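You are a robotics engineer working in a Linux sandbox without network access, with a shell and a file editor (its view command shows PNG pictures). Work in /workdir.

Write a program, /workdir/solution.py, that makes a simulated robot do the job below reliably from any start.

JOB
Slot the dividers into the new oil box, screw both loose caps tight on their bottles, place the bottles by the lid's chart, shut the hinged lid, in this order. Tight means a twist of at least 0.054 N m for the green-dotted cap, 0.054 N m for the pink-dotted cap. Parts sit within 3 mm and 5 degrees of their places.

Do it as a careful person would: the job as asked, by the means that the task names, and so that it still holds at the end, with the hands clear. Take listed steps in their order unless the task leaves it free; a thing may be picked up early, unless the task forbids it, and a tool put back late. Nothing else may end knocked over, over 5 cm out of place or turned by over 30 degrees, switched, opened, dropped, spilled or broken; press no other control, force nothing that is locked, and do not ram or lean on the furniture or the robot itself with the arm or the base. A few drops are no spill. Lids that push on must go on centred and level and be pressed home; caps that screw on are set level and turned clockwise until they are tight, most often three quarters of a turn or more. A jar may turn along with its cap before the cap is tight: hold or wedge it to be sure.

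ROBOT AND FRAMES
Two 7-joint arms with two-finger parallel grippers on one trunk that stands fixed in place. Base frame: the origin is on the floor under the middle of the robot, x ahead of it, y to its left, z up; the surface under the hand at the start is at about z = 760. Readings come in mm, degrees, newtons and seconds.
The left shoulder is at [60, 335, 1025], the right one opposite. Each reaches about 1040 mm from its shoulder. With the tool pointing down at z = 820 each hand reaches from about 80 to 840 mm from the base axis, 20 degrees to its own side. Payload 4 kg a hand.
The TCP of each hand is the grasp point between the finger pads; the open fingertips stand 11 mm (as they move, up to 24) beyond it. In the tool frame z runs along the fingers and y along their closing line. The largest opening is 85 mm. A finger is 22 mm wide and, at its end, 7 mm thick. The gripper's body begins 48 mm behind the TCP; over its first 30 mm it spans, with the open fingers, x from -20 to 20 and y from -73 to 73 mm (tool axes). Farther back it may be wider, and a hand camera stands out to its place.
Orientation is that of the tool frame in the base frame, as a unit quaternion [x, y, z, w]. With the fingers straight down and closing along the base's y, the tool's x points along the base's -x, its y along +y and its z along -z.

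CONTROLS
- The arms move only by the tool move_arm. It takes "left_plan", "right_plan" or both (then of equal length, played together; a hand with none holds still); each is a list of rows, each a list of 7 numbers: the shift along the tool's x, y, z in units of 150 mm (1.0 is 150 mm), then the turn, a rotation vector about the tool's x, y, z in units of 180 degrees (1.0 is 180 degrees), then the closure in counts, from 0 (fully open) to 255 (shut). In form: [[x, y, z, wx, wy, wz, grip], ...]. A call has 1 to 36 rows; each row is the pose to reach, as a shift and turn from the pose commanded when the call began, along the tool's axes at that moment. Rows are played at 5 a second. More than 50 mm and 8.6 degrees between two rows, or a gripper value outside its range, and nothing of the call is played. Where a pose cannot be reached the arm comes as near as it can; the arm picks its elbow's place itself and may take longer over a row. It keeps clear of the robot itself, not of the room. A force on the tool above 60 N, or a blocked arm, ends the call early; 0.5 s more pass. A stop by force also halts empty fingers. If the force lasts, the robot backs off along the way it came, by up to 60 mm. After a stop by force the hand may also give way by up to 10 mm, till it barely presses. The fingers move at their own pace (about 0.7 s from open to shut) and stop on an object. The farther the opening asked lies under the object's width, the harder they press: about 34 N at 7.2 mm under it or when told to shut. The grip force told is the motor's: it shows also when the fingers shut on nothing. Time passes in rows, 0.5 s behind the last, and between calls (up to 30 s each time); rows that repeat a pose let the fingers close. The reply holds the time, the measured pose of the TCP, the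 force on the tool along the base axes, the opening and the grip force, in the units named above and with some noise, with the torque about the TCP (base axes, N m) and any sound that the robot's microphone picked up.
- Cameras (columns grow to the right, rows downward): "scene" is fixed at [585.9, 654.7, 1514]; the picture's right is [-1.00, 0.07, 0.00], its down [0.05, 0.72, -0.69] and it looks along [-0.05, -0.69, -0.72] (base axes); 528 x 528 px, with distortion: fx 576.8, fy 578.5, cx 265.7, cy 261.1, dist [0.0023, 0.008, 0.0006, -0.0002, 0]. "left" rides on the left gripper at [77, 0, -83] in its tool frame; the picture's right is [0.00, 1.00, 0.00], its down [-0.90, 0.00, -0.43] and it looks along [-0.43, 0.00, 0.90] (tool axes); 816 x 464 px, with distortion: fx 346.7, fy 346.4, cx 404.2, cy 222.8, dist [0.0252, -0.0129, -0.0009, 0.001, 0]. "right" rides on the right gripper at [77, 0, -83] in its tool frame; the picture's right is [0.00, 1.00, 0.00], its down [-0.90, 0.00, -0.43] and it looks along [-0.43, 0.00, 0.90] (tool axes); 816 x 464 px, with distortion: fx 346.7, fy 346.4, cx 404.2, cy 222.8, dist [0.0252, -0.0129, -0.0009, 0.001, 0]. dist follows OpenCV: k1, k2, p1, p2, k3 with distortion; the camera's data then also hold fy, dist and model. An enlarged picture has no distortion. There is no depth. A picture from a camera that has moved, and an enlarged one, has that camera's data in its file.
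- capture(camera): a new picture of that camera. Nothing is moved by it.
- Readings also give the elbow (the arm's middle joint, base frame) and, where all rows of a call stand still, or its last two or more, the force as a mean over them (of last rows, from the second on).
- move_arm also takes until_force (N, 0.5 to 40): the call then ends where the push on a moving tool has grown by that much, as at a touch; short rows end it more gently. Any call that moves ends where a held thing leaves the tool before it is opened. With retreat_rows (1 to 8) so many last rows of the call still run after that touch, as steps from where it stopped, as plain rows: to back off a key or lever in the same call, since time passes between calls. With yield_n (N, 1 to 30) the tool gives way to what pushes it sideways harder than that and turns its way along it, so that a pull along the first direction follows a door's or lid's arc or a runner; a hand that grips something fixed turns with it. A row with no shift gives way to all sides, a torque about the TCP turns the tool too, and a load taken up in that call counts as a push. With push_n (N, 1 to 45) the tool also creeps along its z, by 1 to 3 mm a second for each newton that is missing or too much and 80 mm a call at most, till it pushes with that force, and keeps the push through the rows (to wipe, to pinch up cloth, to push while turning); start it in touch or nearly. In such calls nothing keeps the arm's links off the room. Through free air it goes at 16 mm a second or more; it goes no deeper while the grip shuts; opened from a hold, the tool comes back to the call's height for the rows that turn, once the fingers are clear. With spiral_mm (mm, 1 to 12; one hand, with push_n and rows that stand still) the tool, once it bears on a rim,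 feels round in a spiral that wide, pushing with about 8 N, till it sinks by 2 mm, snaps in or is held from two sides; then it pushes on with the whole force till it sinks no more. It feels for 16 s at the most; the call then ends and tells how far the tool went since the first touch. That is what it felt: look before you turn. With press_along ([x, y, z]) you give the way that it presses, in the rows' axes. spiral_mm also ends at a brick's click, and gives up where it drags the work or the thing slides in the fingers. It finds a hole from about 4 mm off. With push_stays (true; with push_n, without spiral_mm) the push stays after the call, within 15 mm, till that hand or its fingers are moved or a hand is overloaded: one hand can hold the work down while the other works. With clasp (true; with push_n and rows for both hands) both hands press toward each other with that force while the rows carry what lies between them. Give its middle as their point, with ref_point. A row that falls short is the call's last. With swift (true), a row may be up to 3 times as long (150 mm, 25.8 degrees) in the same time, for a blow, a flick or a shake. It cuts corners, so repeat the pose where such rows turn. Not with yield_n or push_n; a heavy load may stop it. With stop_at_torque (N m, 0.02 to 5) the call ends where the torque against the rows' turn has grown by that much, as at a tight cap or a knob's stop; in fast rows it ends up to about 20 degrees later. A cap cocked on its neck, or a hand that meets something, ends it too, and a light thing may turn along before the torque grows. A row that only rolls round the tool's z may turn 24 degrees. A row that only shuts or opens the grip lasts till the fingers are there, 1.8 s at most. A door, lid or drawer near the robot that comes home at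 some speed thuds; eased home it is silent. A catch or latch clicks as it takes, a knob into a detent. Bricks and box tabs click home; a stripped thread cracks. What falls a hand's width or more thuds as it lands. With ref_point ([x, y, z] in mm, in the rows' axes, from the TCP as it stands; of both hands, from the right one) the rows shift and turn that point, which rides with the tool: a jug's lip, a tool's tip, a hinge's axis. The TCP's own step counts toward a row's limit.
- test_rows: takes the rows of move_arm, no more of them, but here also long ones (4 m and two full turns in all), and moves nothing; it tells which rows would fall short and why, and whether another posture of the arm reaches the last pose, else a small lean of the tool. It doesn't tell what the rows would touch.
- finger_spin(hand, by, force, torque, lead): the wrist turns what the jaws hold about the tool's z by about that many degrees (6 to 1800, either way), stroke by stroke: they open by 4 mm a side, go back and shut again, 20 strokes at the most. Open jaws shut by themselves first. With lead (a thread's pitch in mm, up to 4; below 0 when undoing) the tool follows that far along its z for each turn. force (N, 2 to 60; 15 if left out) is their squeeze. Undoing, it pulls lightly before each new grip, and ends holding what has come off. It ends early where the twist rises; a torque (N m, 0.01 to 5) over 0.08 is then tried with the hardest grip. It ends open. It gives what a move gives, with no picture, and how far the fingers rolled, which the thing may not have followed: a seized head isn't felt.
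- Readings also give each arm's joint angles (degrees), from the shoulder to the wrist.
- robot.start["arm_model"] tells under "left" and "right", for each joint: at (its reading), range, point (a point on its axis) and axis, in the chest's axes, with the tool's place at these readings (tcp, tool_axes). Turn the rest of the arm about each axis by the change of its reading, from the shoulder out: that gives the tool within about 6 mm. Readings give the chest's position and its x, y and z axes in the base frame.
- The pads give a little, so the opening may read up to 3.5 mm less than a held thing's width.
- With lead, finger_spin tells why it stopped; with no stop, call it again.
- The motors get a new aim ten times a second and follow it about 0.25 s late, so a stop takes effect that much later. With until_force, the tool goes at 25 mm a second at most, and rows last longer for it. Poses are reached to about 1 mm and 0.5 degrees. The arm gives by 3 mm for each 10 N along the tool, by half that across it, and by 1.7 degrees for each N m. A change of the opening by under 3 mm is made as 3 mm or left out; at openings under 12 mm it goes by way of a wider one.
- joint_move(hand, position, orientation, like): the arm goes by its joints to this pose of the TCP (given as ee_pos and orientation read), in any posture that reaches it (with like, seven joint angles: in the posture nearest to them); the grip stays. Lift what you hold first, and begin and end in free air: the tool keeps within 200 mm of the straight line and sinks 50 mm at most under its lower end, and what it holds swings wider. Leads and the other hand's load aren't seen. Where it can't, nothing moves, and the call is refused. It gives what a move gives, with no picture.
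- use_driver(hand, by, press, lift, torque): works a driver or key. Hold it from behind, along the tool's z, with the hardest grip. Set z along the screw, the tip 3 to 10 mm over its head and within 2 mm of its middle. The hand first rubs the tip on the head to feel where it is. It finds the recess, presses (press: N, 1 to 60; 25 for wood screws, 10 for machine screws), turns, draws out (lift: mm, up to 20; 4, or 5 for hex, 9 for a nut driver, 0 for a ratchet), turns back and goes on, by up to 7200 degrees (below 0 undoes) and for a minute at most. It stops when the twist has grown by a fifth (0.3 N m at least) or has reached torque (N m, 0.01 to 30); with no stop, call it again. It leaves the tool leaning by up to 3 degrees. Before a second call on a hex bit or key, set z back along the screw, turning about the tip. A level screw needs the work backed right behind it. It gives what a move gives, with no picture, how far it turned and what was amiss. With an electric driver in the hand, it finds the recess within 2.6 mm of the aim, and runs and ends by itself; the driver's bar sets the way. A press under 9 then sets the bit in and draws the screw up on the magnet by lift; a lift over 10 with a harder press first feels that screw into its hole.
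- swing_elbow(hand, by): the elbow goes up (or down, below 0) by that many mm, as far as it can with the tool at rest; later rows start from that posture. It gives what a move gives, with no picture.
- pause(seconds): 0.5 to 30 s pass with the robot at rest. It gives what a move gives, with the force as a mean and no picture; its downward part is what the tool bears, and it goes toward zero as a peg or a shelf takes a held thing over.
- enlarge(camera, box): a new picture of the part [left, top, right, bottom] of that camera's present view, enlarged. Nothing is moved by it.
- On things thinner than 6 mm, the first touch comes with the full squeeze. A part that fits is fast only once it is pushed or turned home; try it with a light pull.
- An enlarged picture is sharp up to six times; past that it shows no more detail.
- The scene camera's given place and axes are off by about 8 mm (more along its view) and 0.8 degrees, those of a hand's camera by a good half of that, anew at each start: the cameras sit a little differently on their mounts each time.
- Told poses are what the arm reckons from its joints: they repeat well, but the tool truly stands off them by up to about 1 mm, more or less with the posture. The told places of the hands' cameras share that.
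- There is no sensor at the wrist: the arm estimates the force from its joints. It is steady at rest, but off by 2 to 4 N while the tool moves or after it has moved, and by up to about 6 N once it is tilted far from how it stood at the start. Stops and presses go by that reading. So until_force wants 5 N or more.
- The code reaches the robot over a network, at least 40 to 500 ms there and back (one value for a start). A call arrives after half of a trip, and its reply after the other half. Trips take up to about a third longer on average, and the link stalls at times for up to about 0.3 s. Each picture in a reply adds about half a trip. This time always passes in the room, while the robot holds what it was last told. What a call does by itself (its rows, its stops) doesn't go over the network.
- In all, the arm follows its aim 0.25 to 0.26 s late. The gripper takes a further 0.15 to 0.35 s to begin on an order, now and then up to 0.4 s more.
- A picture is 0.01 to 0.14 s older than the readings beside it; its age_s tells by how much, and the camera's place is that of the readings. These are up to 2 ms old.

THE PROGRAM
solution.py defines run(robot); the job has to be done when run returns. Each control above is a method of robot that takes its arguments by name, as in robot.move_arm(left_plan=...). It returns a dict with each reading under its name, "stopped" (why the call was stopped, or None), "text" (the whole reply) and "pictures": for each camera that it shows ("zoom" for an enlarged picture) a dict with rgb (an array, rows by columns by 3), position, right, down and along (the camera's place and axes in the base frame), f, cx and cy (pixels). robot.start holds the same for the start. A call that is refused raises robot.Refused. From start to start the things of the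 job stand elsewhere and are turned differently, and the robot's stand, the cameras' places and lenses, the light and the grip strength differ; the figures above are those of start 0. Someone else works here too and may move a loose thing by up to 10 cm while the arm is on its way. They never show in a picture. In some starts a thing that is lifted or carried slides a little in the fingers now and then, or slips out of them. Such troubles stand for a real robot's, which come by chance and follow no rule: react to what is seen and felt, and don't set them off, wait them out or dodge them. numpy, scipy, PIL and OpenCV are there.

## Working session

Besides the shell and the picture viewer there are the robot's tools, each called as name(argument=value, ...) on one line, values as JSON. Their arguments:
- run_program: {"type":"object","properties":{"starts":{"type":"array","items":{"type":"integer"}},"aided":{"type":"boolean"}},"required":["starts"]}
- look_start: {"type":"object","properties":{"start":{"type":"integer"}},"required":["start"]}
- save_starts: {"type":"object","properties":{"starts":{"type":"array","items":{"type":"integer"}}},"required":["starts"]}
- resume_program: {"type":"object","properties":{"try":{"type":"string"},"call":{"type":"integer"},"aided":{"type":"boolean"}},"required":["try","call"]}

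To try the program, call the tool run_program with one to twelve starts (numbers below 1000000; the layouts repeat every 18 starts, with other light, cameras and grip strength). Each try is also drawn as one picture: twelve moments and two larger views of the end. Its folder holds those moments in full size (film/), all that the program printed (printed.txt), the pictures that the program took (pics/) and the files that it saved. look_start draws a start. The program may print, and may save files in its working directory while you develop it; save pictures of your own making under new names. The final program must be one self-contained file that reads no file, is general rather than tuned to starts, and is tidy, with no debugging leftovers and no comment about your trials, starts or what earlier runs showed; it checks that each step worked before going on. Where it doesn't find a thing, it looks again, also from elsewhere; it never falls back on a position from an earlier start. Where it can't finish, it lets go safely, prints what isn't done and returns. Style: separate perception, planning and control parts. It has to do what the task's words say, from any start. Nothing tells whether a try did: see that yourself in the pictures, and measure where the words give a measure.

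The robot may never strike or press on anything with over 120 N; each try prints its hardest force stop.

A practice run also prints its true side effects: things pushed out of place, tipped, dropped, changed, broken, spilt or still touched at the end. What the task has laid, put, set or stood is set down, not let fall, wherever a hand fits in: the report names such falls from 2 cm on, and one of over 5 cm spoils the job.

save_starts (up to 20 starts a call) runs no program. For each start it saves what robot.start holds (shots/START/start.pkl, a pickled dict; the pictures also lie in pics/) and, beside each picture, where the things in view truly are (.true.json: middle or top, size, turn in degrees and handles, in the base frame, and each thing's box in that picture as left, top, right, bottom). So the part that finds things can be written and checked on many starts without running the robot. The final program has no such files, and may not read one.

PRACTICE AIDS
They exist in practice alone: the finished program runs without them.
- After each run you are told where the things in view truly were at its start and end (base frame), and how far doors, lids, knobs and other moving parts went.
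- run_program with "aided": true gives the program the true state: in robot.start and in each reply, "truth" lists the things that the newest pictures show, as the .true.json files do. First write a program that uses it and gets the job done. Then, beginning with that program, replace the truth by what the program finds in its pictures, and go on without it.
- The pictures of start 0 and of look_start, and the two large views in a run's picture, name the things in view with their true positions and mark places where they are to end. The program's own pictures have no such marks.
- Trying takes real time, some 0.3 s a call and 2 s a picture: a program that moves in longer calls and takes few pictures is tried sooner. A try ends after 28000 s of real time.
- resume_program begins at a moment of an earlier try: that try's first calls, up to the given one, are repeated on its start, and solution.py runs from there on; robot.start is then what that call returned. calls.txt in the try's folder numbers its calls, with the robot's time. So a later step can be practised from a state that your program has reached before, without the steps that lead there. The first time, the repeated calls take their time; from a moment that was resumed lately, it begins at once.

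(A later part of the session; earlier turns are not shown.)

```bash
cd /workdir; cat src/40_control.py src/50_job.py dev/aided.py
```

```text
# ======================================================================================
# Control
# ======================================================================================

class Arm:
    """One arm. Rows count from the pose last commanded, so that pose is tracked here: each call
    ends a little off it at random, and a small filter averages those readings."""

    def __init__(self, robot, name):
        self.robot, self.name = robot, name
        self.reply = robot.start
        self.opening = self.width
        self.load = None                # points of the thing held, in the tool frame
        self.pose = pose(np.zeros(3), facing(name, self.read("ee_pos")))
        self.resync()

    def read(self, key):
        return np.array(self.reply[f"{self.name}_{key}"], float)

    @property
    def width(self):
        return float(self.read("gripper_width"))

    def measured(self):
        """The pose as last read."""
        side, pitch, roll = Rotation.from_quat(self.read("orientation")).as_euler("ZYX", degrees=True)
        return pose(self.read("ee_pos"), self.pose[3] + wrap(side - self.pose[3]), -pitch, wrap(roll - 180.0))

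    def resync(self):
        self.pose = self.measured()
        self.axes = axes(self.pose)
        self.doubt_shift, self.doubt_turn = 100.0, 10.0

    def rows(self, poses, openings):
        return [[*map(float, (p[:3] - self.pose[:3]) @ self.axes / 150.0),
                 *map(float, rotation_vector(self.axes.T @ axes(p)) / 180.0),
                 float(np.clip(255.0 * (1.0 - opening / 85.0), 0.0, 255.0))] for p, opening in zip(poses, openings)]

    def play(self, poses, openings, **options):
        """One call of move_arm. Tells whether the last pose was reached."""
        self.reply = self.robot.move_arm(**{f"{self.name}_plan": self.rows(poses, openings)}, **options)
        start, goal = self.pose, poses[-1]
        self.opening = openings[-1]
        self.pose = (start + goal) / 2
        found = self.measured()
        miss, twist = found[:3] - goal[:3], rotation_vector(axes(found) @ axes(goal).T)
        if self.reply["stopped"] or "push_n" in options or norm(miss) > 4.0 or norm(twist) > 2.5:
            self.resync()
            return False
        self.pose, self.axes = goal.copy(), axes(goal)
        self.doubt_shift += np.radians(norm(goal[:3] - start[:3])) ** 2 * self.doubt_turn + 0.002
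        gain = self.doubt_shift / (self.doubt_shift + 0.16)
        self.pose[:3] += gain * miss
        self.doubt_shift *= 1.0 - gain
        if norm(goal[3:] - start[3:]) > 1.0:
            gain = self.doubt_turn / (self.doubt_turn + 0.09)
            self.axes = rotation(gain * twist) @ self.axes
            self.doubt_turn = self.doubt_turn * (1.0 - gain) + 0.001
        return True

    def follow(self, goals, opening=None, shift=45.0, turn=8.0, **options):
        """Goes through the poses, as far as it gets. Tells whether the last one was reached."""
        poses = [p for a, b in zip([self.pose, *goals], goals) for p in between(a, b, shift, turn)]
        opening = self.opening if opening is None else opening
        while poses:
            count = 1
            while count < min(36, len(poses)) and np.abs(poses[count] - self.pose)[3:].sum() < 175.0:
                count += 1
            arrived = self.play(poses[:count], [opening] * count, **options)
            poses = poses[count:]
            if self.load is not None and self.width < 1.0:
                self.load = None
                raise Setback("the thing slipped out of the fingers")
            if self.reply["stopped"]:
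                return False
        return arrived

    def move(self, goals, opening=None, **options):
        """Like follow, in free air: the last pose has to be reached."""
        for _ in range(3):
            if self.follow(goals, opening, **options):
                return
            if self.reply["stopped"]:
                raise Setback(self.reply["stopped"])
            goals = goals[-1:]
        raise Setback("a pose is out of reach")

    def lower(self, goal, force=6.0):
        """Goes slowly until it touches or arrives. Tells how far above the goal it ended."""
        self.follow([goal], shift=5.0, until_force=force)
        return self.read("ee_pos")[2] - goal[2]

    def rise(self, height):
        """Straight up from where the hand is, whatever it was told last."""
        self.resync()
        self.move([raised(self.pose, height)])

    def jaws(self, opening):
        self.opening = opening
        self.reply = self.robot.move_arm(**{f"{self.name}_plan": [[0.0] * 6 + self.rows([self.pose], [opening])[0][6:]]})

    def grasp(self, points, width):
        """Shuts on a thing of that width, which then rides with the tool."""
        self.jaws(0.0)
        if not max(1.0, width - 3.5) < self.width < width + 1.5:
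            raise Setback(f"the jaws closed to {self.width:.1f} mm on a thing {width:.0f} mm wide")
        self.load = in_tool(self.measured(), points)

    def release(self, extra):
        self.load = None
        self.jaws(self.width + extra)

    def can_follow(self, goals):
        poses = [p for a, b in zip([self.pose, *goals], goals) for p in between(a, b, 200.0, 30.0)]
        reply = self.robot.test_rows(**{f"{self.name}_plan": self.rows(poses[:36], [self.opening] * 36)})
        return not reply.get(f"{self.name} hand would fall short")

    def travel(self, world, goal, opening=None, without=None):
        """Goes to the pose over whatever stands in the way."""
        shape = hand_shape(max(self.width, opening or 0.0))
        if self.load is not None:
            shape = np.vstack([shape, self.load])
        self.move(route(Obstacles(world, without), shape, self.pose, goal), opening)

    def spin(self, degrees, torque, lead):
        """Turns a cap until the twist reaches that torque. Tells whether it did."""
        self.reply = self.robot.finger_spin(hand=self.name, by=degrees, force=25.0, torque=torque, lead=lead)
        self.opening = self.width
        self.resync()
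        return "rose to the torque" in (self.reply["stopped"] or "")


# ======================================================================================
# The job
# ======================================================================================

PARK = {"left": pose((330.0, 430.0, 1080.0), 0.0), "right": pose((330.0, -430.0, 1080.0), 0.0)}
TIGHT_TWIST = 0.10                      # N m; well above the 0.054 N m that count as tight
THREAD_PITCH = 3.3
HOVER = 45.0                            # height above a grasp from which the last look is taken


class Job:
    def __init__(self, robot):
        self.left, self.right = Arm(robot, "left"), Arm(robot, "right")
        self.cameras = {name: Camera(robot, name) for name in ("left", "right")}
        self.world = World()
        self.chart = None
        self.tight = set()

    # ---- handling ------------------------------------------------------------------

    def park(self, arm):
        if self.world.box is None:
            arm.move([PARK[arm.name]])
        elif norm(arm.pose - PARK[arm.name]) > 20.0:
            arm.travel(self.world, PARK[arm.name])

    def take(self, arm, item, grasp_of):
        """Looks at the item from just above, grasps it, and returns it as found with the grasp."""
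        width = 2 * (NECK_RADIUS if item.kind == "open" else CAP_RADIUS)
        arm.travel(self.world, raised(grasp_of(item), HOVER), width + JAW_CLEARANCE)
        self.look_closely(arm, item)
        grasp = grasp_of(item)
        arm.move([raised(grasp, 22.0)])
        if arm.lower(grasp) > 2.0:
            raise Setback("the fingers came down on something")
        arm.grasp(item_shape(item), width)
        return arm.measured()

    def put(self, arm, item, down, extra=JAW_CLEARANCE, hover=14.0):
        """Carries the held item over the pose, sets it down by touch and lets go."""
        arm.travel(self.world, raised(down, hover), without=item)
        short = arm.lower(raised(down, -2.5)) - 2.5
        if short > 6.0:
            raise Setback("the thing met something before it was down")
        arm.release(extra)

    def stand_up(self, arm, item):
        for grasp, down in plans_to_stand_up(arm.name, self.world, item)[:12]:
            if arm.can_follow([raised(grasp, 90.0), grasp, raised(grasp, 90.0), raised(down, 60.0), down]):
                break
        else:
            raise Setback("no way to stand the thing up")
        spot = down[:3] + axes(down) @ in_tool(grasp, item.base)
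        grasp = self.take(arm, item, lambda thing: near(grasp_lying(thing, grasp[4]), grasp))
        down = delivery(grasp, item.base, spot, *down[3:5])
        self.put(arm, item, down)
        item.base, item.axis = spot, UP
        arm.move([shifted(arm.pose, 25.0 * UP - 25.0 * axes(arm.pose)[:, 2])])

    def transfer(self, arm, item, target):
        up, down = plan_transfer(arm.name, self.world, item, target)
        grasp = self.take(arm, item, lambda thing: grasp_from_above(thing, *up[3:5]))
        down = delivery(grasp, item.base, target, *down[3:5])
        self.put(arm, item, down, 6.0, hover=RIM_Z - FLOOR_Z + 5.0)
        item.base = target
        arm.rise(30.0)

    def insert(self, arm, divider, slot):
        up, down = plan_divider(arm.name, self.world, divider, slot)
        arm.travel(self.world, raised(up, HOVER), 24.0)
        self.look_at_divider(arm, divider)
        up = near(grasp_divider(divider, divider.yaw + 180.0 * round((up[3] - divider.yaw) / 180.0), up[4]), up)
        arm.move([raised(up, 18.0)])
        if arm.lower(up) > 2.0:
            raise Setback("the fingers came down on something")
        arm.grasp(divider_shape(divider), DIVIDER_THICKNESS)
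        down = delivery(arm.measured(), divider.top, slot.top, *down[3:5])
        arm.travel(self.world, raised(down, RIM_Z - FLOOR_Z + 6.0), without=divider)
        if arm.lower(raised(down, -1.5), 8.0) > 3.5:
            raise Setback("the divider did not go in")
        arm.release(9.0)
        divider.top, divider.yaw = slot.top, slot.yaw
        arm.rise(40.0)

    def screw_on(self, arm, cap, bottle):
        """Sets the cap on the neck and runs it down, pressing the bottle onto the mat meanwhile."""
        side, shallow = plan_cap_grasp(arm.name, self.world, cap)
        grasp = self.take(arm, cap, lambda thing: grasp_from_above(thing, side, 0.0, shallow))
        side = facing(arm.name, bottle.base) + ROLL_RANGE - 5.0

        def seated():
            return delivery(grasp, cap.base, bottle.base + CAP_REST * UP, side, 0.0)

        arm.travel(self.world, raised(seated(), 50.0), without=cap)
        self.look_closely(arm, bottle)
        arm.move([raised(seated(), 14.0)])
        if arm.lower(raised(seated(), -2.5)) > 6.0:
            raise Setback("the cap did not slip over the neck")
        self.world.items.remove(cap)
        bottle.kind = "bottle"
        for stroke in range(2):
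            if stroke:
                arm.release(JAW_CLEARANCE)
                arm.rise(20.0)
                arm.move([grasp_from_above(bottle, arm.pose[3], 0.0)])
                arm.move([grasp_from_above(bottle, side, 0.0)], turn=20.0)
                arm.grasp(item_shape(bottle), 2 * CAP_RADIUS)
            arm.follow([arm.pose - [0, 0, 0, 2 * (ROLL_RANGE - 5.0), 0, 0]], turn=12.0, push_n=10.0)
        arm.release(JAW_CLEARANCE)
        arm.rise(40.0)

    def tighten(self, bottle):
        """The right hand holds the bottle while the left one turns the cap up to its twist."""
        left, right = self.left, self.right
        up, down = plan_transfer(left.name, self.world, bottle, bottle.base, leans=(0.0,))
        for station, before, hold in plans_to_hold(self.world, bottle, up):
            if right.can_follow([raised(before, 100.0), before, hold]):
                break
        else:
            raise Setback("no way to hold the bottle")
        grasp = self.take(left, bottle, lambda thing: grasp_from_above(thing, up[3], 0.0))
        hanging = station[:3] + axes(station) @ (in_tool(grasp, bottle.base) * [1, 0, 1])
        left.travel(self.world, station, without=bottle)
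        right.travel(self.world, before, 45.0, without=bottle)
        right.move([hold], shift=15.0)
        right.grasp(hanging[None], 2 * BODY_RADIUS)
        tight = any(left.spin(360.0, TIGHT_TWIST, THREAD_PITCH) for _ in range(2))
        left.move([grasp_from_above(replace(bottle, base=hanging), station[3], 0.0)])
        left.grasp(item_shape(replace(bottle, base=hanging)), 2 * CAP_RADIUS)
        grasp = left.measured()
        right.release(20.0)
        right.move([before])
        self.put(left, bottle, delivery(grasp, hanging, bottle.base, *down[3:5]))
        left.rise(30.0)
        self.park(right)
        if tight:
            self.tight.add(bottle.colour)

    def swing_lid(self):
        box = self.world.box
        for arm, side in product((self.left, self.right) if box.centre[1] > 0 else (self.right, self.left), (90.0, -90.0)):
            path = lid_path(box, side, 25.0 if arm is self.left else -25.0)
            poses = [p for p, _ in path]
            above = shifted(poses[0], -45.0 * axes(poses[0])[:, 2])
            if arm.can_follow([above] + poses[::8] + poses[-1:]):
                break
        else:
            raise Setback("the lid is out of reach")
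        self.park(self.right if arm is self.left else self.left)
        arm.travel(self.world, above, 85.0)
        arm.move(poses[:1], shift=10.0)
        for start in range(1, len(path), 30):
            if not arm.play(*zip(*path[start:start + 30]), until_force=15.0):
                raise Setback("the lid met something")
        self.world.lid = 0.0
        arm.move([shifted(arm.pose, -30.0 * axes(arm.pose)[:, 2] + 10.0 * UP)])


import pickle, time
CHART=['pepper','mandarin','juniper','jasmine','chamomile','rose','patchouli','lime','clove']
class Camera:
    def __init__(s,robot,name): pass
class Spy:
    def __init__(s,robot):
        s.r=robot; s.start=robot.start; s.Refused=robot.Refused; s.truth=robot.start.get('truth'); s.prev=None; s.shots=[]; s.t=0
    def __getattr__(s,name):
        f=getattr(s.r,name)
        def call(**kw):
            r=f(**kw)
            if r.get('truth'): s.truth=r['truth']
            h='left' if 'left_plan' in kw or kw.get('hand')=='left' else 'right'
            extra=[l for l in r['text'].split('\n') if not l.startswith(('left','right','time_s','chest'))]
            opts={k:v for k,v in kw.items() if 'plan' not in k}
            if name=='test_rows': print('  test',h,r['text'][:200])
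            elif h+'_ee_pos' in r:
                s.t=r['time_s']
                e=Rotation.from_quat(r[h+'_orientation']).as_euler('ZYX',degrees=True)
                print(' ',h[0],name[:4],len(kw.get(h+'_plan',[])),opts or '',r[h+'_ee_pos'],'%.0f %.0f %.0f'%(e[0],-e[1],wrap(e[2]-180)),'F',r[h+'_force'],'w',r[h+'_gripper_width'],round(r[h+'_finger_force']),'J',np.round(r[h+'_joint angles']).astype(int).tolist(),'t',r['time_s'],extra or '')
            if s.truth:
                now={}
                for t in s.truth:
                    k=t['name']
                    while k in now: k+='+'
                    now[k]=(t['centre'],t.get('yaw',t.get('now')),t.get('tilt'))
                if s.prev:
                        p=s.prev.get(k)
                        if p is None or norm(np.array(v[0])-p[0])>1.5 or abs(wrap(v[1]-p[1]))>3 or abs((v[2] or 0)-(p[2] or 0))>1.5:
                            print('      TRUE',k,*v); s.prev[k]=v
                else: s.prev=now
            return r
        return call
class Aided(Job):
    def __init__(s,robot):
        s.spy=Spy(robot); super().__init__(s.spy); s.holders=None
    def shoot(s,arm,tag,target=None,half=60):
        if target is None: r=s.spy.capture(camera=arm.name); p=r['pictures'][arm.name]
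        else:
            m=arm.measured(); R=axes(m); c=m[:3]+R@CAMERA_AT; d=(target-c)@R
            z=d@CAMERA_ALONG; u=404.2+346.7*d[1]/z; v=222.8+346.4*(d@[-.903,0,-.43])/z; h=max(68,346.7*half/z); hv=h*464/816
            u=np.clip(u,h,816-h); v=np.clip(v,hv,464-hv)
            r=s.spy.enlarge(camera=arm.name,box=[int(u-h),int(v-hv),int(u+h),int(v+hv)]); p=r['pictures']['zoom']
        p=dict(p); p['rgb']=cv2.imencode('.png',p['rgb'])[1]
        s.spy.shots.append(dict(tag=tag,hand=arm.name,pic=p,truth=s.spy.truth,pose=arm.measured(),width=arm.width,target=target,t=s.spy.t))
    def refresh(s):
        w=s.world; w.items=[]; w.dividers=[]
        for t in s.spy.truth:
            c=np.array(t['centre'],float); n=t['name']
            if n=='hinged lid':
                w.box=Box(np.array(t['pivot'][:2])-[66,0],0.); w.lid=t['now']
                w.mat=w.mat or Mat(w.box.centre+[-15.5,0],np.array([127.5,276]),0.)
            elif 'divider' in n: w.dividers.append(Divider(c+16*UP,t['yaw'],LONG if 'long' in n else SHORT))
            elif 'cap' in n or 'bottle' in n:
                kind='cap' if 'cap' in n else 'open' if t['size'][2]<58 else 'bottle'
                axis=UP
                if t['tilt']>45:
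                    axis=heading(t['yaw']+90); axis=axis*np.sign(axis@([-1,0,0] if kind=='cap' else [0,1,0]))
                col={'green-dotted':'lime','pink-dotted':'rose'}.get(n.split()[0],n.split()[0])
                w.items.append(Item(kind,c-HEIGHT[kind]/2*axis,axis,col))
        for b in [i for i in w.items if i.kind=='open']:
            for c in [i for i in w.items if i.kind=='cap' and norm(i.base-b.base-43*b.axis)<6]:
                w.items=[i for i in w.items if i is not c]; b.kind='bottle'
        if not w.holders: w.holders=[replace(d) for d in w.dividers]
    def look_closely(s,arm,item):
        s.shoot(arm,'close %s %s'%(item.kind,item.colour),item.top if item.upright else item.middle,70)
        old=s.world.items; s.refresh(); new=[i for i in s.world.items if i.colour==item.colour and (i.kind=='cap')==(item.kind=='cap')][0]; s.world.items=old
        if norm(new.base-item.base)>10: raise Setback('moved')
        item.base,item.axis=new.base,new.axis
    def look_at_divider(s,arm,d):
        s.shoot(arm,'divider')
        old=s.world.dividers,s.world.items; s.refresh(); new=min(s.world.dividers,key=lambda e:norm(e.top-d.top)); s.world.dividers,s.world.items=old
        if norm(new.top-d.top)>10: raise Setback('moved')
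    def calibrate(s,arm):
        c=s.world.box.point(0,0,RIM_Z); f=facing(arm.name,c); sg=1 if arm.name=='right' else -1
        for k,(side,lean,dist) in enumerate([(f+sg*145,0,300),(f+sg*50,15,190),(f-sg*40,15,330),(f-sg*130,0,190)]):
            v=reachable_viewpoint(arm.name,s.world,c,side,lean,dist)
            if v is None: print('no view',k); continue
            arm.travel(s.world,v,85.); s.shoot(arm,'calib',c,170)
    def survey(s,arm):
        b=s.world.box
        for y in (70,260):
            v=reachable_viewpoint(arm.name,s.world,b.point(-70,y,MAT_Z),-10,12,400)
            arm.travel(s.world,v,0.); s.shoot(arm,'survey')
        s.refresh()
    def attempt(s,f,*a):
        print('==',f.__name__,[getattr(x,'colour','') for x in a],'t',s.spy.t)
        try: f(*a)
        except Setback as e:
            print('!! SETBACK',e); s.fails+=1
            for arm in (s.left,s.right):
                if arm.pose[2]<950:
                    s.shoot(arm,'setback'); arm.release(12); arm.rise(60)
            if s.fails>3: raise Unfinished('fails')
    def run(s):
        s.fails=0; L,R,w=s.left,s.right,s.world
        s.park(L); R.move([pose((470,-40,1120),180)],0.); s.shoot(R,'overview'); s.refresh()
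        s.calibrate(R)
        for y,x in ((-195,-40),(-195,40)):
            R.travel(w,reachable_viewpoint('right',w,w.box.point(x,y,MAT_Z+20),90,10,300),85.); s.shoot(R,'dividers')
        for k in range(8):
            s.refresh(); todo=[t for t in w.box.slots() if not any(norm(d.top-t.top)<3 for d in w.dividers)]
            if not todo: break
            d=[d for d in w.dividers if d.length==todo[0].length and not w.box.holds(d.top) and d.top[2]>795]
            if not d: break
            s.attempt(s.insert,R,d[0],todo[0])
            R.travel(w,reachable_viewpoint('right',w,w.box.point(0,0,RIM_Z),R.pose[3],15,230),85.); s.shoot(R,'box',w.box.point(0,0,RIM_Z),170)
        s.park(R)
        c=w.box.lid_point(LID_OPEN,68,0,CHART_DEPTH)
        v=viewpoint(c,-170,-28,290); L.travel(w,v,85.); s.shoot(L,'chart',c,140)
        s.calibrate(L)
        for k in range(12):
            s.survey(L); todo=[c for c in ('lime','rose') if c not in s.tight]
            if not todo: break
            b=[i for i in w.items if i.colour==todo[0] and i.kind!='cap'][0]
            if not b.upright: s.attempt(s.stand_up,L,b)
            elif b.kind=='bottle': s.attempt(s.tighten,b)
            else:
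                c=[i for i in w.items if i.colour==todo[0] and i.kind=='cap'][0]
                s.attempt(s.screw_on,L,c,b) if c.upright else s.attempt(s.stand_up,L,c)
        cells={n:w.box.cell(k//3,2-k%3) for k,n in enumerate(CHART)}
        for k in range(16):
            s.refresh()
            todo=[i for i in w.items if i.kind=='bottle' and norm(i.base-cells[i.colour])>3]
            if not todo: break
            b=min(todo,key=lambda i:(not i.upright,i.base[1]))
            s.attempt(s.transfer,L,b,cells[b.colour]) if b.upright else s.attempt(s.stand_up,L,b)
            if k%3==2: s.survey(L)
        L.travel(w,reachable_viewpoint('left',w,w.box.point(0,0,RIM_Z),-30,20,260),85.); s.shoot(L,'box',w.box.point(0,0,RIM_Z),170)
        print('OFF',[(i.colour,(i.base-cells[i.colour]).round(1).tolist()) for i in w.items if i.kind=='bottle'])
        s.attempt(s.swing_lid)
        arm=L if L.pose[2]<1000 else R
        arm.travel(w,reachable_viewpoint(arm.name,w,w.box.point(-65,0,RIM_Z),180 if arm is R else -180,-25,230),85.); s.shoot(arm,'shut',w.box.point(-30,0,RIM_Z+15),170)
        s.park(L); s.park(R)
def run(robot):
    job=Aided(robot)
    try: job.run()
    except Exception:
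        import traceback; traceback.print_exc(file=__import__('sys').stdout)
    pickle.dump(job.spy.shots,open('shots.pkl','wb'))
    print(' '*1900); print('END t',job.spy.t,'fails',job.fails)
```

View /workdir/runs/012_start0/film.png

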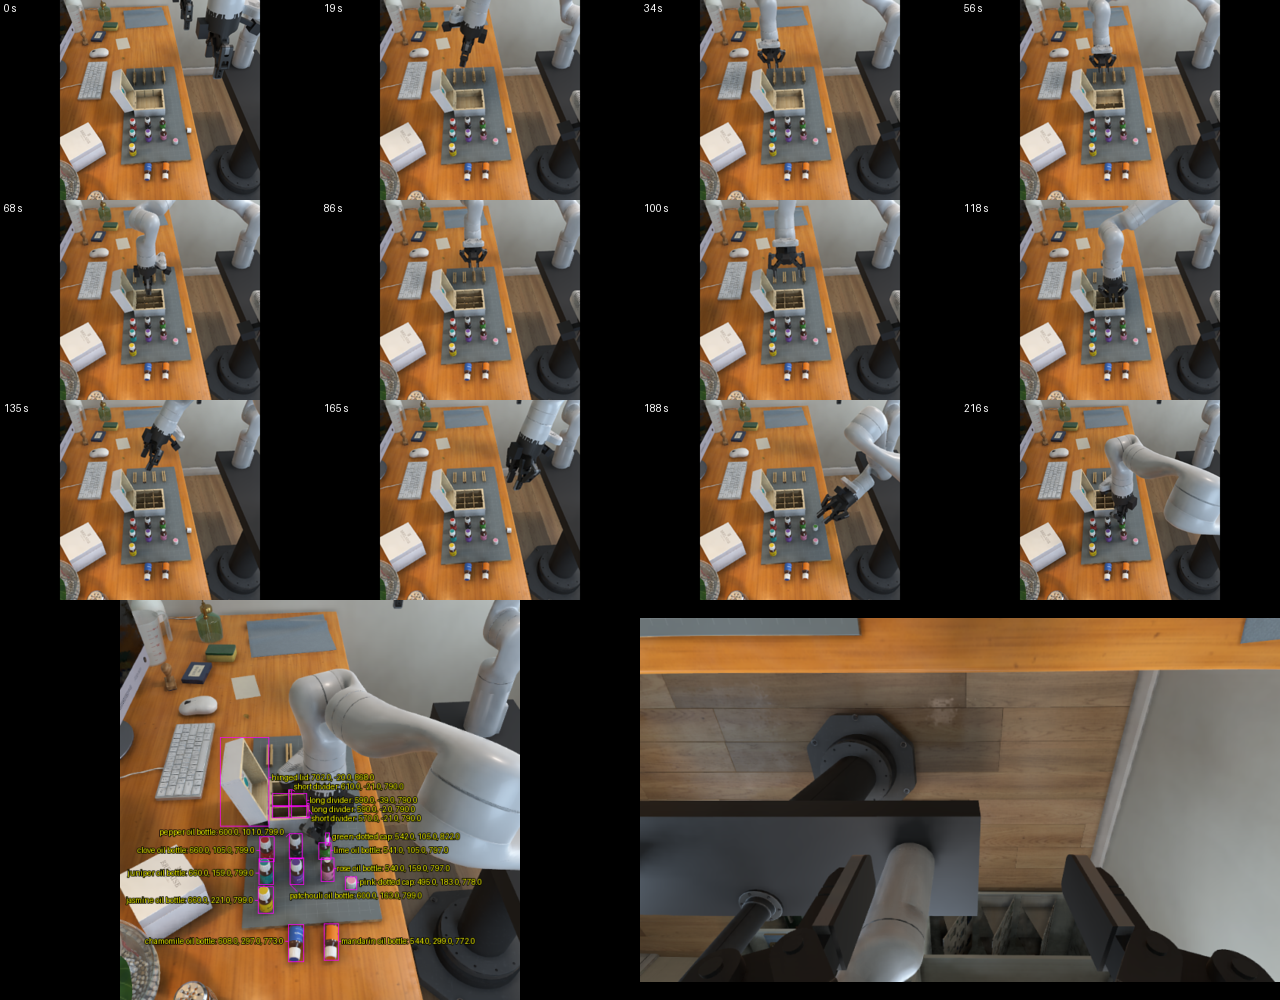

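```bash
cd /workdir; cat dev/mock.py; cut -c1-230 runs/012_start0/printed.txt | sed -n '60,140p'
```

```text
import sys,json,pickle,numpy as np,importlib,io,contextlib,time
sys.path.insert(0,'.')
import solution as S
from scipy.spatial.transform import Rotation as Rot
class Mock:
    class Refused(Exception): pass
    def __init__(s,k):
        st=pickle.load(open(f'shots/{k}/start.pkl','rb')); s.t=0
        s.p={h:np.array(st[h+'_ee_pos'],float) for h in('left','right')}; s.R={h:Rot.from_quat(st[h+'_orientation']).as_matrix() for h in s.p}
        s.w={h:85. for h in s.p}; s.held={h:None for h in s.p}
        seen={}
        for c in('scene','left','right'):
            for t in json.load(open(f'shots/{k}/pics/000_{c}.true.json'))['things']: seen[(t['name'],tuple(t['centre']))]=t
        s.T=list(seen.values())
        for t in s.T:
            t['c']=np.array(t['centre'],float); t['a']=S.UP.copy()
            if 'yaw' in t: t['x']=S.heading(t['yaw'])
            if 45<t.get('tilt',0)<135:
                a=S.heading(t['yaw']+90); t['a']=a*np.sign(a@([-1,0,0] if 'cap' in t['name'] else [0,1,0]))
        s.start=s.reply()
    def reply(s,stopped=None):
        r=dict(stopped=stopped,text='',time_s=round(s.t,1),truth=[])
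        for h in s.p:
            r.update({h+'_ee_pos':s.p[h].round(1).tolist(),h+'_orientation':Rot.from_matrix(s.R[h]).as_quat().round(3).tolist(),h+'_gripper_width':round(s.w[h],1),h+'_force':[0,0,0],h+'_finger_force':0,h+'_joint angles':[0]})
        for t in s.T:
            u={k:v for k,v in t.items() if k not in 'cax'}; u['centre']=t['c'].round().tolist()
            if 'yaw' in t: u['yaw']=round(S.azimuth(t['x'])); u['tilt']=round(np.degrees(np.arccos(np.clip(t['a'][2],-1,1))))
            r['truth'].append(u)
        return r
    def move_arm(s,left_plan=None,right_plan=None,**kw):
        h='left' if left_plan else 'right'; rows=np.array(left_plan or right_plan); assert len(rows)<=36
        p0,R0=s.p[h],s.R[h]; pp,Rp=p0,R0
        for r in rows:
            p=p0+R0@r[:3]*150; R=R0@S.rotation(r[3:6]*180); d=S.rotation_vector(Rp.T@R)
            assert S.norm(p-pp)<=50,S.norm(p-pp); assert S.norm(d)<=8.6 or (S.norm(d[:2])<1 and S.norm(p-pp)<1 and S.norm(d)<24),d
            s.t+=max(.2,S.norm(p-pp)/25 if 'until_force' in kw else 0); pp,Rp=p,R
        s.t+=.8
        for t in s.held[h] or []:
            t['c']=p+R@R0.T@(t['c']-p0); t['a']=R@R0.T@t['a']; t['x']=R@R0.T@t['x']
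        s.p[h],s.R[h]=p,R; w=85*(1-rows[-1,6]/255)
        if s.held[h] is not None and w>s.w[h]+1:
            for t in s.held[h]:
                if p[2]<875 and h=='left' or 'divider' in t['name']: t['c']=t['c']+[0,0,2.5 if 'divider' not in t['name'] else 1.5]
            s.held[h]=None
        if s.held[h] is None:
            s.w[h]=w
            if w<1:
                g=p+R[:,2]*18
                c=[(S.norm(t['c']+t['a']*({'div':10,'cap':0}.get('div' if 'divider' in t['name'] else t['name'][-3:],22 if h=='left' else -10))-g),k) for k,t in enumerate(s.T) if 'yaw' in t]
                d,k=min(c)
                if d<14:
                    t=s.T[k]; s.held[h]=[t]; s.w[h]=2.8 if 'divider' in t['name'] else 20.5 if h=='left' else 24.8
                    s.held[h]+=[u for u in s.T if u is not t and 'yaw' in u and S.norm(u['c']-t['c'])<30 and S.norm((u['c']-t['c'])[:2])<4]
                    if h=='right' and 'divider' not in t['name']: s.held[h]=[]; s.w[h]=24.8
        return s.reply()
    def test_rows(s,**kw): return dict(text='ok')
    def finger_spin(s,hand,**kw): s.held[hand]=None; s.w[hand]=29; s.t+=15; return s.reply('the twist at the wrist rose to the torque asked for')
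    def capture(s,camera): return dict(text='',pictures={camera:dict(rgb=np.zeros((4,4,3),np.uint8))})
    def enlarge(s,camera,box): return s.capture('zoom')
if __name__=='__main__':
    import os; ks=[int(a) for a in sys.argv[1:]] or range(18)
    for k in ks:
        m=Mock(k); out=io.StringIO(); t=time.time(); os.chdir('tmp')
        with contextlib.redirect_stdout(out): S.run(m)
        os.chdir('..'); L=[l for l in out.getvalue().split('\n') if l not in('.','')]
        open(f'tmp/mock{k}.txt','w').write('\n'.join(L))
        print(k,'cpu %.0f'%(time.time()-t),'calls',sum(l.startswith(('  l','  r')) for l in L),[l for l in L if l.startswith(('!!','END','no view')) or 'Error' in l or 'Unfin' in l])
  r move 1  [508.3, -214.8, 830.0] -90 0 -0 F [1.1, 0.0, -0.3] w 24.4 0 J [28, 37, 21, 101, -18, 46, -89] t 108.8 
  r move 4 {'until_force': 6.0} [508.2, -214.6, 811.4] -90 0 -0 F [1.6, 0.2, 0.7] w 24.4 0 J [28, 39, 21, 102, -19, 43, -88] t 110.3 
  r move 1  [509.2, -214.9, 811.6] -90 0 -0 F [1.4, -0.4, 0.7] w 2.8 29 J [28, 39, 21, 102, -19, 43, -88] t 111.9 
  r move 8  [570.3, -19.1, 861.8] -90 0 -0 F [1.2, -1.4, 1.5] w 2.8 29 J [42, 49, 22, 68, -18, 67, -110] t 114.4 
      TRUE short divider+ [570.0, -19.0, 835.0] -90.0 180
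  r move 10 {'until_force': 8.0} [570.3, -20.3, 816.5] -90 0 -0 F [1.1, 0.8, 4.2] w 2.8 29 J [42, 52, 21, 70, -19, 61, -109] t 117.1 
      TRUE short divider+ [570.0, -21.0, 790.0] -90.0 180
  r move 1  [570.5, -20.3, 815.1] -90 0 0 F [2.1, 0.4, 0.6] w 12.0 0 J [42, 52, 21, 70, -19, 61, -109] t 118.5 
  r move 1  [569.9, -20.2, 855.1] -90 0 0 F [0.4, -1.6, -0.5] w 12.0 0 J [42, 49, 22, 68, -18, 66, -109] t 119.4 
  r move 5  [590.9, -9.3, 940.2] -90 15 0 F [3.0, -0.3, 2.6] w 85.1 0 J [45, 57, 27, 38, -10, 95, -118] t 121.2 
  r move 17  [590.0, -10.0, 1034.7] -90 15 0 F [1.5, 0.4, 1.6] w 85.1 0 J [38, 60, 16, 12, -1, 117, -120] t 123.4 
  r move 12  [328.5, -429.7, 1081.8] -0 -0 0 F [0.6, -1.2, -0.3] w 85.1 0 J [18, -5, 35, 104, 3, 80, 16] t 127.7 
  l move 19  [555.8, 22.3, 1079.2] -147 -24 -0 F [0.7, -0.6, -1.5] w 85.1 0 J [30, 36, -30, 59, 41, 88, 91] t 132.9 
  l move 5  [592.5, -42.3, 1000.6] -170 -28 -0 F [-1.0, -1.7, -1.9] w 85.1 0 J [30, 41, -32, 68, 49, 69, 102] t 135.4 
  l move 6  [538.4, -21.5, 1001.2] -179 0 0 F [0.4, -0.3, -2.8] w 85.1 0 J [20, 48, -43, 52, 30, 89, 127] t 137.7 
  l move 16  [588.6, -1.6, 899.8] -84 15 0 F [0.5, -0.3, -0.5] w 85.1 0 J [12, 47, -29, 70, 11, 58, 48] t 142.0 
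  l move 17  [596.4, -19.3, 1037.1] 6 15 -0 F [-0.7, -1.1, -1.3] w 85.1 0 J [37, 39, -1, 53, 11, 77, -46] t 146.6 
  l move 16  [589.4, -14.7, 901.7] 96 0 0 F [-0.6, -0.5, -2.2] w 85.1 0 J [36, 51, 8, 53, -6, 76, -126] t 151.0 
  l move 19  [554.2, 44.1, 1061.2] -10 12 0 F [0.6, -0.1, -1.9] w 0.0 24 J [28, 28, -8, 68, 10, 73, -26] t 155.9 
  l move 6  [555.2, 233.6, 1061.6] -10 12 0 F [-0.7, -1.4, -1.5] w 0.0 24 J [6, 18, -7, 83, 3, 67, -3] t 158.2 
== stand_up ['', 'lime'] t 158.2
  test left left hand would fall short: row 15, 16, 17 (row 15: joint 4 at its end (1 is at the shoulder); short by 5.0 mm and 15.0 degrees; another posture of the arm reaches the last pose)
  test left left hand would fall short: row 15, 16, 17 (row 15: joint 4 at its end (1 is at the shoulder); short by 1.0 mm and 7.0 degrees; another posture of the arm reaches the last pose)
  test left every row is in reach
  l move 19  [442.5, 149.0, 1061.5] -156 -16 -0 F [0.4, -0.5, -1.3] w 32.9 0 J [5, 12, -37, 95, 24, 70, 108] t 165.3 
  l move 10  [418.8, 131.7, 833.2] 173 -22 -0 F [0.8, -2.6, -1.4] w 32.9 0 J [27, 26, -13, 130, 73, 17, 80] t 168.3 
  l move 1  [419.2, 131.3, 809.9] 173 -22 -0 F [-0.6, -1.0, -2.3] w 32.9 0 J [35, 29, -3, 132, 89, 12, 63] t 169.8 
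  l move 5 {'until_force': 6.0} [418.8, 132.0, 788.2] 173 -22 -0 F [-1.8, -0.6, -2.9] w 32.9 0 J [32, 33, -7, 132, 107, 16, 45] t 171.5 
  l move 1  [418.7, 132.0, 788.3] 173 -22 -0 F [-1.9, -0.6, -2.8] w 19.6 33 J [32, 33, -7, 133, 107, 16, 45] t 173.0 
  l move 18  [448.1, 119.0, 804.8] -64 29 -0 F [-0.2, -1.2, -1.5] w 19.6 34 J [-13, 40, -36, 127, -11, 0, 62] t 178.1 
      TRUE green-dotted cap [451.0, 114.0, 783.0] 62.0 41
  l move 14  [471.1, 109.3, 805.2] 30 68 0 F [1.3, -2.2, -2.2] w 19.6 34 J [32, 77, -50, 113, -78, -116, 8] t 183.9 
      TRUE green-dotted cap [487.0, 118.0, 791.0] 163.0 3
  l move 4 {'until_force': 6.0} [471.5, 108.6, 791.8] 30 68 0 F [0.2, -0.6, 3.1] w 19.6 34 J [37, 75, -43, 112, -81, -109, 5] t 185.4 
      TRUE green-dotted cap [487.0, 118.0, 778.0] 163.0 3
  l move 1  [471.3, 108.5, 791.8] 30 68 0 F [1.2, -1.3, -2.7] w 31.5 0 J [37, 75, -43, 112, -81, -109, 5] t 187.1 
      TRUE green-dotted cap [487.0, 118.0, 778.0] 164.0 0
  l move 1  [451.4, 98.1, 822.6] 30 68 0 F [-0.3, -1.8, -4.5] w 31.5 0 J [42, 68, -39, 113, -88, -104, 5] t 188.1 
  l move 16  [554.7, 43.6, 1060.0] -10 12 -0 F [0.2, -0.4, -1.7] w 0.0 27 J [1, 46, -74, 66, -127, -89, 127] t 192.0 
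  l move 7  [554.5, 233.9, 1060.8] -10 12 0 F [-0.5, -1.4, -1.0] w 0.0 27 J [-32, 42, -85, 82, -131, -84, 141] t 194.5 
== screw_on ['', 'lime', 'lime'] t 194.5
  l move 8  [486.8, 117.9, 841.0] 0 -0 0 F [0.5, -0.7, -2.1] w 32.9 0 J [-9, 56, -66, 96, -125, -68, 108] t 197.5 
  l move 1  [486.2, 117.5, 817.8] -0 -0 0 F [-0.4, -0.2, -1.0] w 32.9 0 J [-9, 58, -64, 97, -123, -65, 107] t 198.8 
  l move 5 {'until_force': 6.0} [487.3, 117.6, 795.9] 0 -0 0 F [0.6, -0.6, -1.4] w 32.9 0 J [-8, 59, -63, 98, -121, -63, 106] t 200.5 
  l move 1  [487.4, 117.6, 796.1] 0 -0 0 F [0.0, -0.6, -1.1] w 20.5 34 J [-8, 59, -63, 98, -121, -63, 106] t 202.1 
  l move 21  [539.9, 105.6, 892.2] 129 -0 0 F [-0.3, 0.0, -0.7] w 20.5 34 J [4, 44, -39, 81, -151, -65, 4] t 207.0 
      TRUE green-dotted cap [540.0, 105.0, 874.0] -66.0 1
  l move 1  [540.1, 104.9, 856.2] 130 -0 -0 F [-1.7, -0.1, -2.3] w 20.5 34 J [4, 46, -38, 84, -149, -60, 2] t 208.3 
      TRUE green-dotted cap [540.0, 105.0, 838.0] -66.0 1
  l move 4 {'until_force': 6.0} [540.0, 105.4, 842.2] 130 -0 0 F [0.0, -0.5, -0.2] w 20.5 34 J [4, 48, -37, 84, -149, -59, 1] t 210.1 ["stopped in row 4 (left hand): the force on the tool changed by as much as was asked; the comma
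      TRUE green-dotted cap [540.0, 105.0, 824.0] -66.0 1
  l move 14 {'push_n': 10.0} [541.5, 104.8, 840.6] -37 0 0 F [-0.7, -1.0, 10.3] w 20.5 34 J [-8, 63, -71, 84, -119, -76, 149] t 215.2 
      TRUE lime oil bottle [541.0, 105.0, 797.0] -83.0 0
      TRUE green-dotted cap [542.0, 105.0, 822.0] 127.0 0
Traceback (most recent call last):
  File "solution.py", line 940, in run
    try: job.run()
         ~~~~~~~^^
  File "solution.py", line 923, in run
    s.attempt(s.screw_on,L,c,b) if c.upright else s.attempt(s.stand_up,L,c)
    ~~~~~~~~~^^^^^^^^^^^^^^^^^^
  File "solution.py", line 891, in attempt
    try: f(*a)
         ~^^^^
  File "solution.py", line 752, in screw_on
    arm.follow([arm.pose - [0, 0, 0, 2 * (ROLL_RANGE - 5.0), 0, 0]], turn=12.0, push_n=10.0)
    ~~~~~~~~~~^^^^^^^^^^^^^^^^^^^^^^^^^^^^^^^^^^^^^^^^^^^^^^^^^^^^^^^^^^^^^^^^^^^^^^^^^^^^^^
  File "solution.py", line 581, in follow
    arrived = self.play(poses[:count], [opening] * count, **options)
  File "solution.py", line 553, in play
    self.reply = self.robot.move_arm(**{f"{self.name}_plan": self.rows(poses, openings)}, **options)
                 ~~~~~~~~~~~~~~~~~~~^^^^^^^^^^^^^^^^^^^^^^^^^^^^^^^^^^^^^^^^^^^^^^^^^^^^^^^^^^^^^^^^
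  File "solution.py", line 813, in call
    r=f(**kw)
Refused: row 1 steps farther than a row can; nothing moved
END t 215.2 fails 1
```

```bash
cd /workdir; cut -c1-330 runs/012_start9/printed.txt | sed -n '9,52p' | sed -e 's/J \[[^]]*\]//'; cat dev/ctl.py | sed -n '30,75p'
```

```text
  r move 2  [451.0, -46.0, 982.9] 90 10 -0 F [1.9, 0.3, 1.2] w 85.3 0  t 33.3 
  r move 3  [531.3, -46.7, 982.9] 90 10 0 F [0.3, -2.0, 0.7] w 85.3 0  t 35.5 
== insert ['', '', ''] t 35.5
  r move 5  [560.4, -64.8, 857.4] 90 -0 0 F [1.3, 0.6, 0.5] w 24.5 0  t 38.5 
  r move 1  [560.1, -64.7, 830.5] 90 0 0 F [1.4, 0.7, -2.4] w 24.5 0  t 40.3 
  r move 4 {'until_force': 6.0} [559.8, -65.4, 811.0] 90 -0 0 F [1.9, 0.6, 0.2] w 24.5 0  t 42.0 
  r move 1  [560.0, -65.1, 811.7] 90 0 0 F [1.4, 0.6, 0.0] w 2.9 38  t 43.7 
  r move 17  [559.3, -65.0, 920.7] 90 -0 -0 F [3.1, -0.8, -0.4] w 0.0 31  t 45.4 ['stopped in row 4 (right hand): the held thing left the tool; the commanded pose is now the measured one']
!! SETBACK the thing slipped out of the fingers
  r move 1  [559.2, -65.2, 920.8] 90 -0 0 F [2.2, 0.4, 0.7] w 11.9 0  t 47.6 
  r move 2  [559.2, -65.4, 981.4] 90 -0 -0 F [2.2, -0.3, -0.5] w 11.9 0  t 48.9 
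  r move 6  [491.1, 119.7, 938.7] 90 15 -0 F [2.4, -0.4, 0.5] w 85.3 0  t 51.2 
== insert ['', '', ''] t 51.2
  r move 7  [560.2, -64.8, 857.0] 90 0 -0 F [2.5, -0.9, 0.2] w 24.1 0  t 54.4 
  r move 1  [559.8, -65.5, 830.2] 90 0 -0 F [2.1, 1.3, -0.5] w 24.1 0  t 56.2 
  r move 4 {'until_force': 6.0} [560.1, -65.7, 811.3] 90 0 -0 F [2.6, -0.4, 0.9] w 24.1 0  t 57.9 
  r move 1  [559.8, -65.5, 811.4] 90 0 -0 F [2.2, -0.3, 1.0] w 2.9 38  t 59.6 
  r move 17  [491.5, 148.9, 861.7] 180 -0 0 F [3.8, 0.2, -0.6] w 2.9 38  t 64.1 
      TRUE long divider [492.0, 150.0, 835.0] 0.0 0
  r move 10 {'until_force': 8.0} [490.4, 148.6, 853.7] 180 0 0 F [1.0, -1.9, 1.7] w 2.9 38  t 65.7 ["stopped in row 4 (right hand): the force on the tool changed by as much as was asked; the commanded pose now lies on the row's line, as far along as the tool got"]
      TRUE long divider [491.0, 150.0, 827.0] 0.0 0
!! SETBACK the divider did not go in
  r move 1  [490.5, 148.5, 853.7] 180 0 0 F [1.9, -1.6, 1.0] w 14.8 0  t 67.8 
      TRUE long divider [489.0, 149.0, 818.0] 0.0 7
  r move 2  [490.0, 148.2, 914.1] 180 0 0 F [4.0, 0.6, -2.5] w 14.8 0  t 69.1 
  r move 4  [489.4, 117.3, 939.8] -180 9 -6 F [2.8, 1.4, -1.1] w 85.3 0  t 71.1 
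== insert ['', '', ''] t 71.1
  r move 14  [509.5, -65.0, 857.3] 90 -0 0 F [2.1, -1.4, -1.5] w 24.1 0  t 75.9 
  r move 1  [509.9, -65.3, 830.1] 90 -0 0 F [1.5, -0.4, 0.7] w 24.1 0  t 77.7 
  r move 4 {'until_force': 6.0} [509.1, -65.1, 811.3] 90 -0 0 F [1.6, -1.5, 0.2] w 24.1 0  t 79.4 
  r move 1  [509.4, -65.2, 811.3] 90 -0 0 F [2.7, -1.5, 0.5] w 2.9 38  t 81.2 
  r move 15  [491.1, 148.1, 861.2] 180 0 0 F [3.0, 0.4, -0.3] w 2.9 38  t 85.4 
      TRUE long divider [490.0, 149.0, 790.0] 0.0 0
      TRUE long divider+ [491.0, 149.0, 835.0] 0.0 0
  r move 10 {'until_force': 8.0} [489.9, 148.8, 853.0] 180 -0 0 F [1.1, 0.2, 2.5] w 2.9 38  t 87.2 ["stopped in row 4 (right hand): the force on the tool changed by as much as was asked; the commanded pose now lies on the row's line, as far along as the tool got"]
      TRUE long divider+ [490.0, 150.0, 827.0] 0.0 0
!! SETBACK the divider did not go in
  r move 1  [491.4, 148.1, 853.4] 180 -0 -0 F [1.1, -0.1, -0.6] w 14.8 0  t 89.4 
      TRUE long divider+ [490.0, 149.0, 822.0] -1.0 0
  r move 2  [491.4, 148.1, 913.3] 180 -0 -0 F [1.9, -0.5, -1.3] w 14.8 0  t 90.8 
  r move 4  [489.8, 117.2, 939.2] -180 10 -6 F [2.4, -1.2, 0.8] w 85.0 0  t 92.5 
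  r move 24  [349.7, -358.0, 1079.6] 23 1 -1 F [3.2, -0.7, 1.4] w 85.0 0  t 99.4 
  r move 4  [329.3, -430.4, 1079.6] -0 -0 -0 F [3.1, 1.7, 0.0] w 85.0 0  t 101.1 
  l move 19  [469.3, 150.4, 1078.6] -147 -24 -0 F [-0.4, 0.7, 0.2] w 85.3 0  t 105.8 
            pure=d<1 and abs(b)<1 and abs(b0)<1
            n=int(max(1,np.ceil(d/shift),np.ceil(np.hypot(a-a0,b-b0)/(roll if pure else angle))))
            out+=[(p0+(p-p0)*k/n,a0+(a-a0)*k/n,b0+(b-b0)*k/n) for k in range(1,n+1)]
            p0,a0,b0=p,a,b
        return out
    def play(s,poses,**options):
        r=s.reply=s.robot.move_arm(**{s.name+'_plan':s.rows(poses,s.opening)},**options)
        p,a,b=poses[-1]; R=attitude(a,b); d=np.linalg.norm(p-s.p); turned=np.linalg.norm(rotvec(s.R.T@R))>1
        mp,mR=s.measured(); e=rotvec(mR@R.T); s.err=(mp-p,e)
        if r['stopped'] or 'push_n' in options or np.linalg.norm(mp-p)>3 or np.linalg.norm(e)>2:
            if not r['stopped']: s.side=a
            s.forget(); ok=False
        else:
            s.side,s.lean,s.p,s.R=a,b,p,R; ok=True
            if d>0.3 or turned:
                s.var_p+=(d*np.radians(1))**2*s.var_R+0.002
                k=s.var_p/(s.var_p+0.16); s.p=p+k*(mp-p); s.var_p*=1-k
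            if turned:
                s.var_R+=0.001; k=s.var_R/(s.var_R+0.09); s.R=rotmat(k*e)@R; s.var_R*=1-k
        if s.verbose:
            h=s.name; extra=[l for l in r['text'].split('\n') if not l.startswith(('left','right','time_s','chest'))]
            print(h[0],p.round(1),'%.0f %.0f'%(a,b),options or '','e',(mp-p).round(1),e.round(1),'F',r[h+'_force'],'w',r[h+'_gripper_width'],round(r[h+'_finger_force']),'J',np.round(r[h+'_joint angles']).astype(int).tolist(),'t',r['time_s'],r['stopped'] or '',extra or '')
        return ok
    def follow(s,goals,opening=None,hold=0,shift=45,angle=8,roll=22,**options):
        if opening is not None: s.opening=opening
        poses=s.steps(goals,shift,angle,roll); poses+=poses[-1:]*hold
        while poses:
            n=1
            while n<min(36,len(poses)) and abs(poses[n][1]-s.side)+abs(poses[n][2]-s.lean)<175: n+=1
            ok=s.play(poses[:n],**options); poses=poses[n:]
            if s.reply['stopped']: return False
        return ok
    def go(s,p=None,side=None,lean=None,**kw):
        return s.follow([(s.p if p is None else p,s.side if side is None else side,s.lean if lean is None else lean)],**kw)
    def grip(s,opening):
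        s.opening=opening
        r=s.reply=s.robot.move_arm(**{s.name+'_plan':[[0,0,0,0,0,0,float(np.clip(255*(1-opening/85),0,255))]]})
        if s.verbose: print(s.name[0],'grip',opening,'->',r[s.name+'_gripper_width'],r[s.name+'_finger_force'],'F',r[s.name+'_force'],r['stopped'] or '')
        return r[s.name+'_gripper_width']
    def test(s,goals):
        r=s.robot.test_rows(**{s.name+'_plan':s.rows(s.steps(goals,200,30,30),s.opening)})
        return r['text']
def things(r): return {t['name']:t for t in r['truth']}
def truth(r,*keys):
    for t in r.get('truth',[]):
        if any(k in t['name'] for k in keys): print('   TRUE',t['name'],t['centre'],t.get('yaw'),t.get('tilt'),t.get('foot_top_z'),t.get('now',''))
```

```bash
cd /workdir; head -40 runs/012_start0/calls.txt | cut -c1-150; cut -c1-250 runs/012_start0/printed.txt | sed -n '11,22p' | sed -e 's/J \[[^]]*\]//'; python3 - <<'E'
import pickle
s=pickle.load(open('runs/012_start0/shots.pkl','rb'))
print([(i,x['tag'],x['hand'][0]) for i,x in enumerate(s)])
print(s[8]['truth'][:6])
E
```

```text
1 5.0 s move_arm
2 6.0 s move_arm
3 7.8 s move_arm
4 8.0 s capture
5 9.9 s move_arm
6 10.2 s enlarge
7 14.2 s move_arm
8 14.5 s enlarge
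9 18.8 s move_arm
10 19.0 s enlarge
11 23.1 s move_arm
12 23.3 s enlarge
13 28.8 s move_arm
14 30.3 s move_arm
15 30.5 s capture
16 32.0 s move_arm
17 32.2 s capture
18 34.4 s move_arm
19 34.7 s capture
20 35.9 s move_arm
21 37.4 s move_arm
22 39.0 s move_arm
23 43.2 s move_arm
24 46.0 s move_arm
25 47.3 s move_arm
26 48.2 s move_arm
27 50.0 s move_arm
28 50.2 s enlarge
29 54.4 s move_arm
30 54.6 s capture
31 55.7 s move_arm
32 57.2 s move_arm
33 58.8 s move_arm
34 62.5 s move_arm
35 65.3 s move_arm
36 66.6 s move_arm
37 67.5 s move_arm
38 69.3 s move_arm
39 69.5 s enlarge
40 73.5 s move_arm
== insert ['', '', ''] t 32.0
  r move 5  [660.2, -215.3, 857.7] 90 0 0 F [1.9, 0.8, 1.6] w 24.4 0  t 34.4 
  r move 1  [659.8, -214.8, 829.8] 90 0 0 F [0.9, 0.0, -0.9] w 24.4 0  t 35.9 
  r move 4 {'until_force': 6.0} [659.7, -215.3, 811.7] 90 0 0 F [0.2, 0.8, 2.1] w 24.4 0  t 37.4 
  r move 1  [659.8, -215.3, 811.7] 90 -0 0 F [-0.6, 0.1, 1.3] w 2.8 29  t 39.0 
  r move 17  [590.2, -2.2, 861.6] 180 -0 0 F [1.8, -1.1, 0.9] w 2.8 29  t 43.2 
      TRUE long divider [590.0, -2.0, 835.0] 0.0 0
  r move 10 {'until_force': 8.0} [590.4, -1.6, 816.7] -180 -0 0 F [-0.8, -1.5, 3.3] w 2.8 29  t 46.0 
      TRUE long divider [590.0, -2.0, 790.0] 0.0 0
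  r move 1  [590.5, -1.7, 814.9] -180 0 -0 F [1.8, -0.8, 0.6] w 12.0 0  t 47.3 
  r move 1  [590.0, -2.1, 855.1] -180 0 -0 F [1.9, -0.5, 1.1] w 12.0 0  t 48.2 
  r move 5  [585.3, -27.9, 939.7] -180 8 -4 F [-0.1, 0.4, 1.5] w 84.9 0  t 50.0 
[(0, 'overview', 'r'), (1, 'calib', 'r'), (2, 'calib', 'r'), (3, 'calib', 'r'), (4, 'calib', 'r'), (5, 'dividers', 'r'), (6, 'dividers', 'r'), (7, 'divider', 'r'), (8, 'box', 'r'), (9, 'divider', 'r'), (10, 'box', 'r'), (11, 'divider', 'r'), (12, 'setback', 'r'), (13, 'box', 'r'), (14, 'divider', 'r'), (15, 'box', 'r'), (16, 'divider', 'r'), (17, 'box', 'r'), (18, 'chart', 'l'), (19, 'calib', 'l'), (20, 'calib', 'l'), (21, 'calib', 'l'), (22, 'calib', 'l'), (23, 'survey', 'l'), (24, 'survey', 'l'), (25, 'close cap lime', 'l'), (26, 'survey', 'l'), (27, 'survey', 'l'), (28, 'close cap lime', 'l'), (29, 'close open lime', 'l')]
[{'name': 'long divider', 'centre': [590.0, -1.0, 790.0], 'size': [122.0, 3.0, 32.0], 'yaw': 0.0, 'tilt': 0, 'foot_top_z': [774.0, 806.0]}, {'name': 'short divider', 'centre': [560.0, -215.0, 785.0], 'size': [113.0, 3.0, 32.0], 'yaw': -90.0, 'tilt': 180, 'foot_top_z': [769.0, 801.0]}, {'name': 'long divider', 'centre': [610.0, -215.0, 785.0], 'size': [122.0, 3.0, 32.0], 'yaw': -90.0, 'tilt': 0, 'foot_top_z': [769.0, 801.0]}, {'name': 'short divider', 'centre': [510.0, -215.0, 785.0], 'size': [113.0, 3.0, 32.0], 'yaw': -90.0, 'tilt': 180, 'foot_top_z': [769.0, 801.0]}, {'name': 'patchouli oil bottle', 'centre': [600.0, 163.0, 799.0], 'size': [25.0, 25.0, 60.0], 'yaw': -115.0, 'tilt': 0, 'foot_top_z': [769.0, 829.0]}, {'name': 'lime oil bottle', 'centre': [540.0, 105.0, 797.0], 'size': [25.0, 25.0, 56.0], 'yaw': -78.0, 'tilt': 0, 'foot_top_z': [769.0, 825.0]}]
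```

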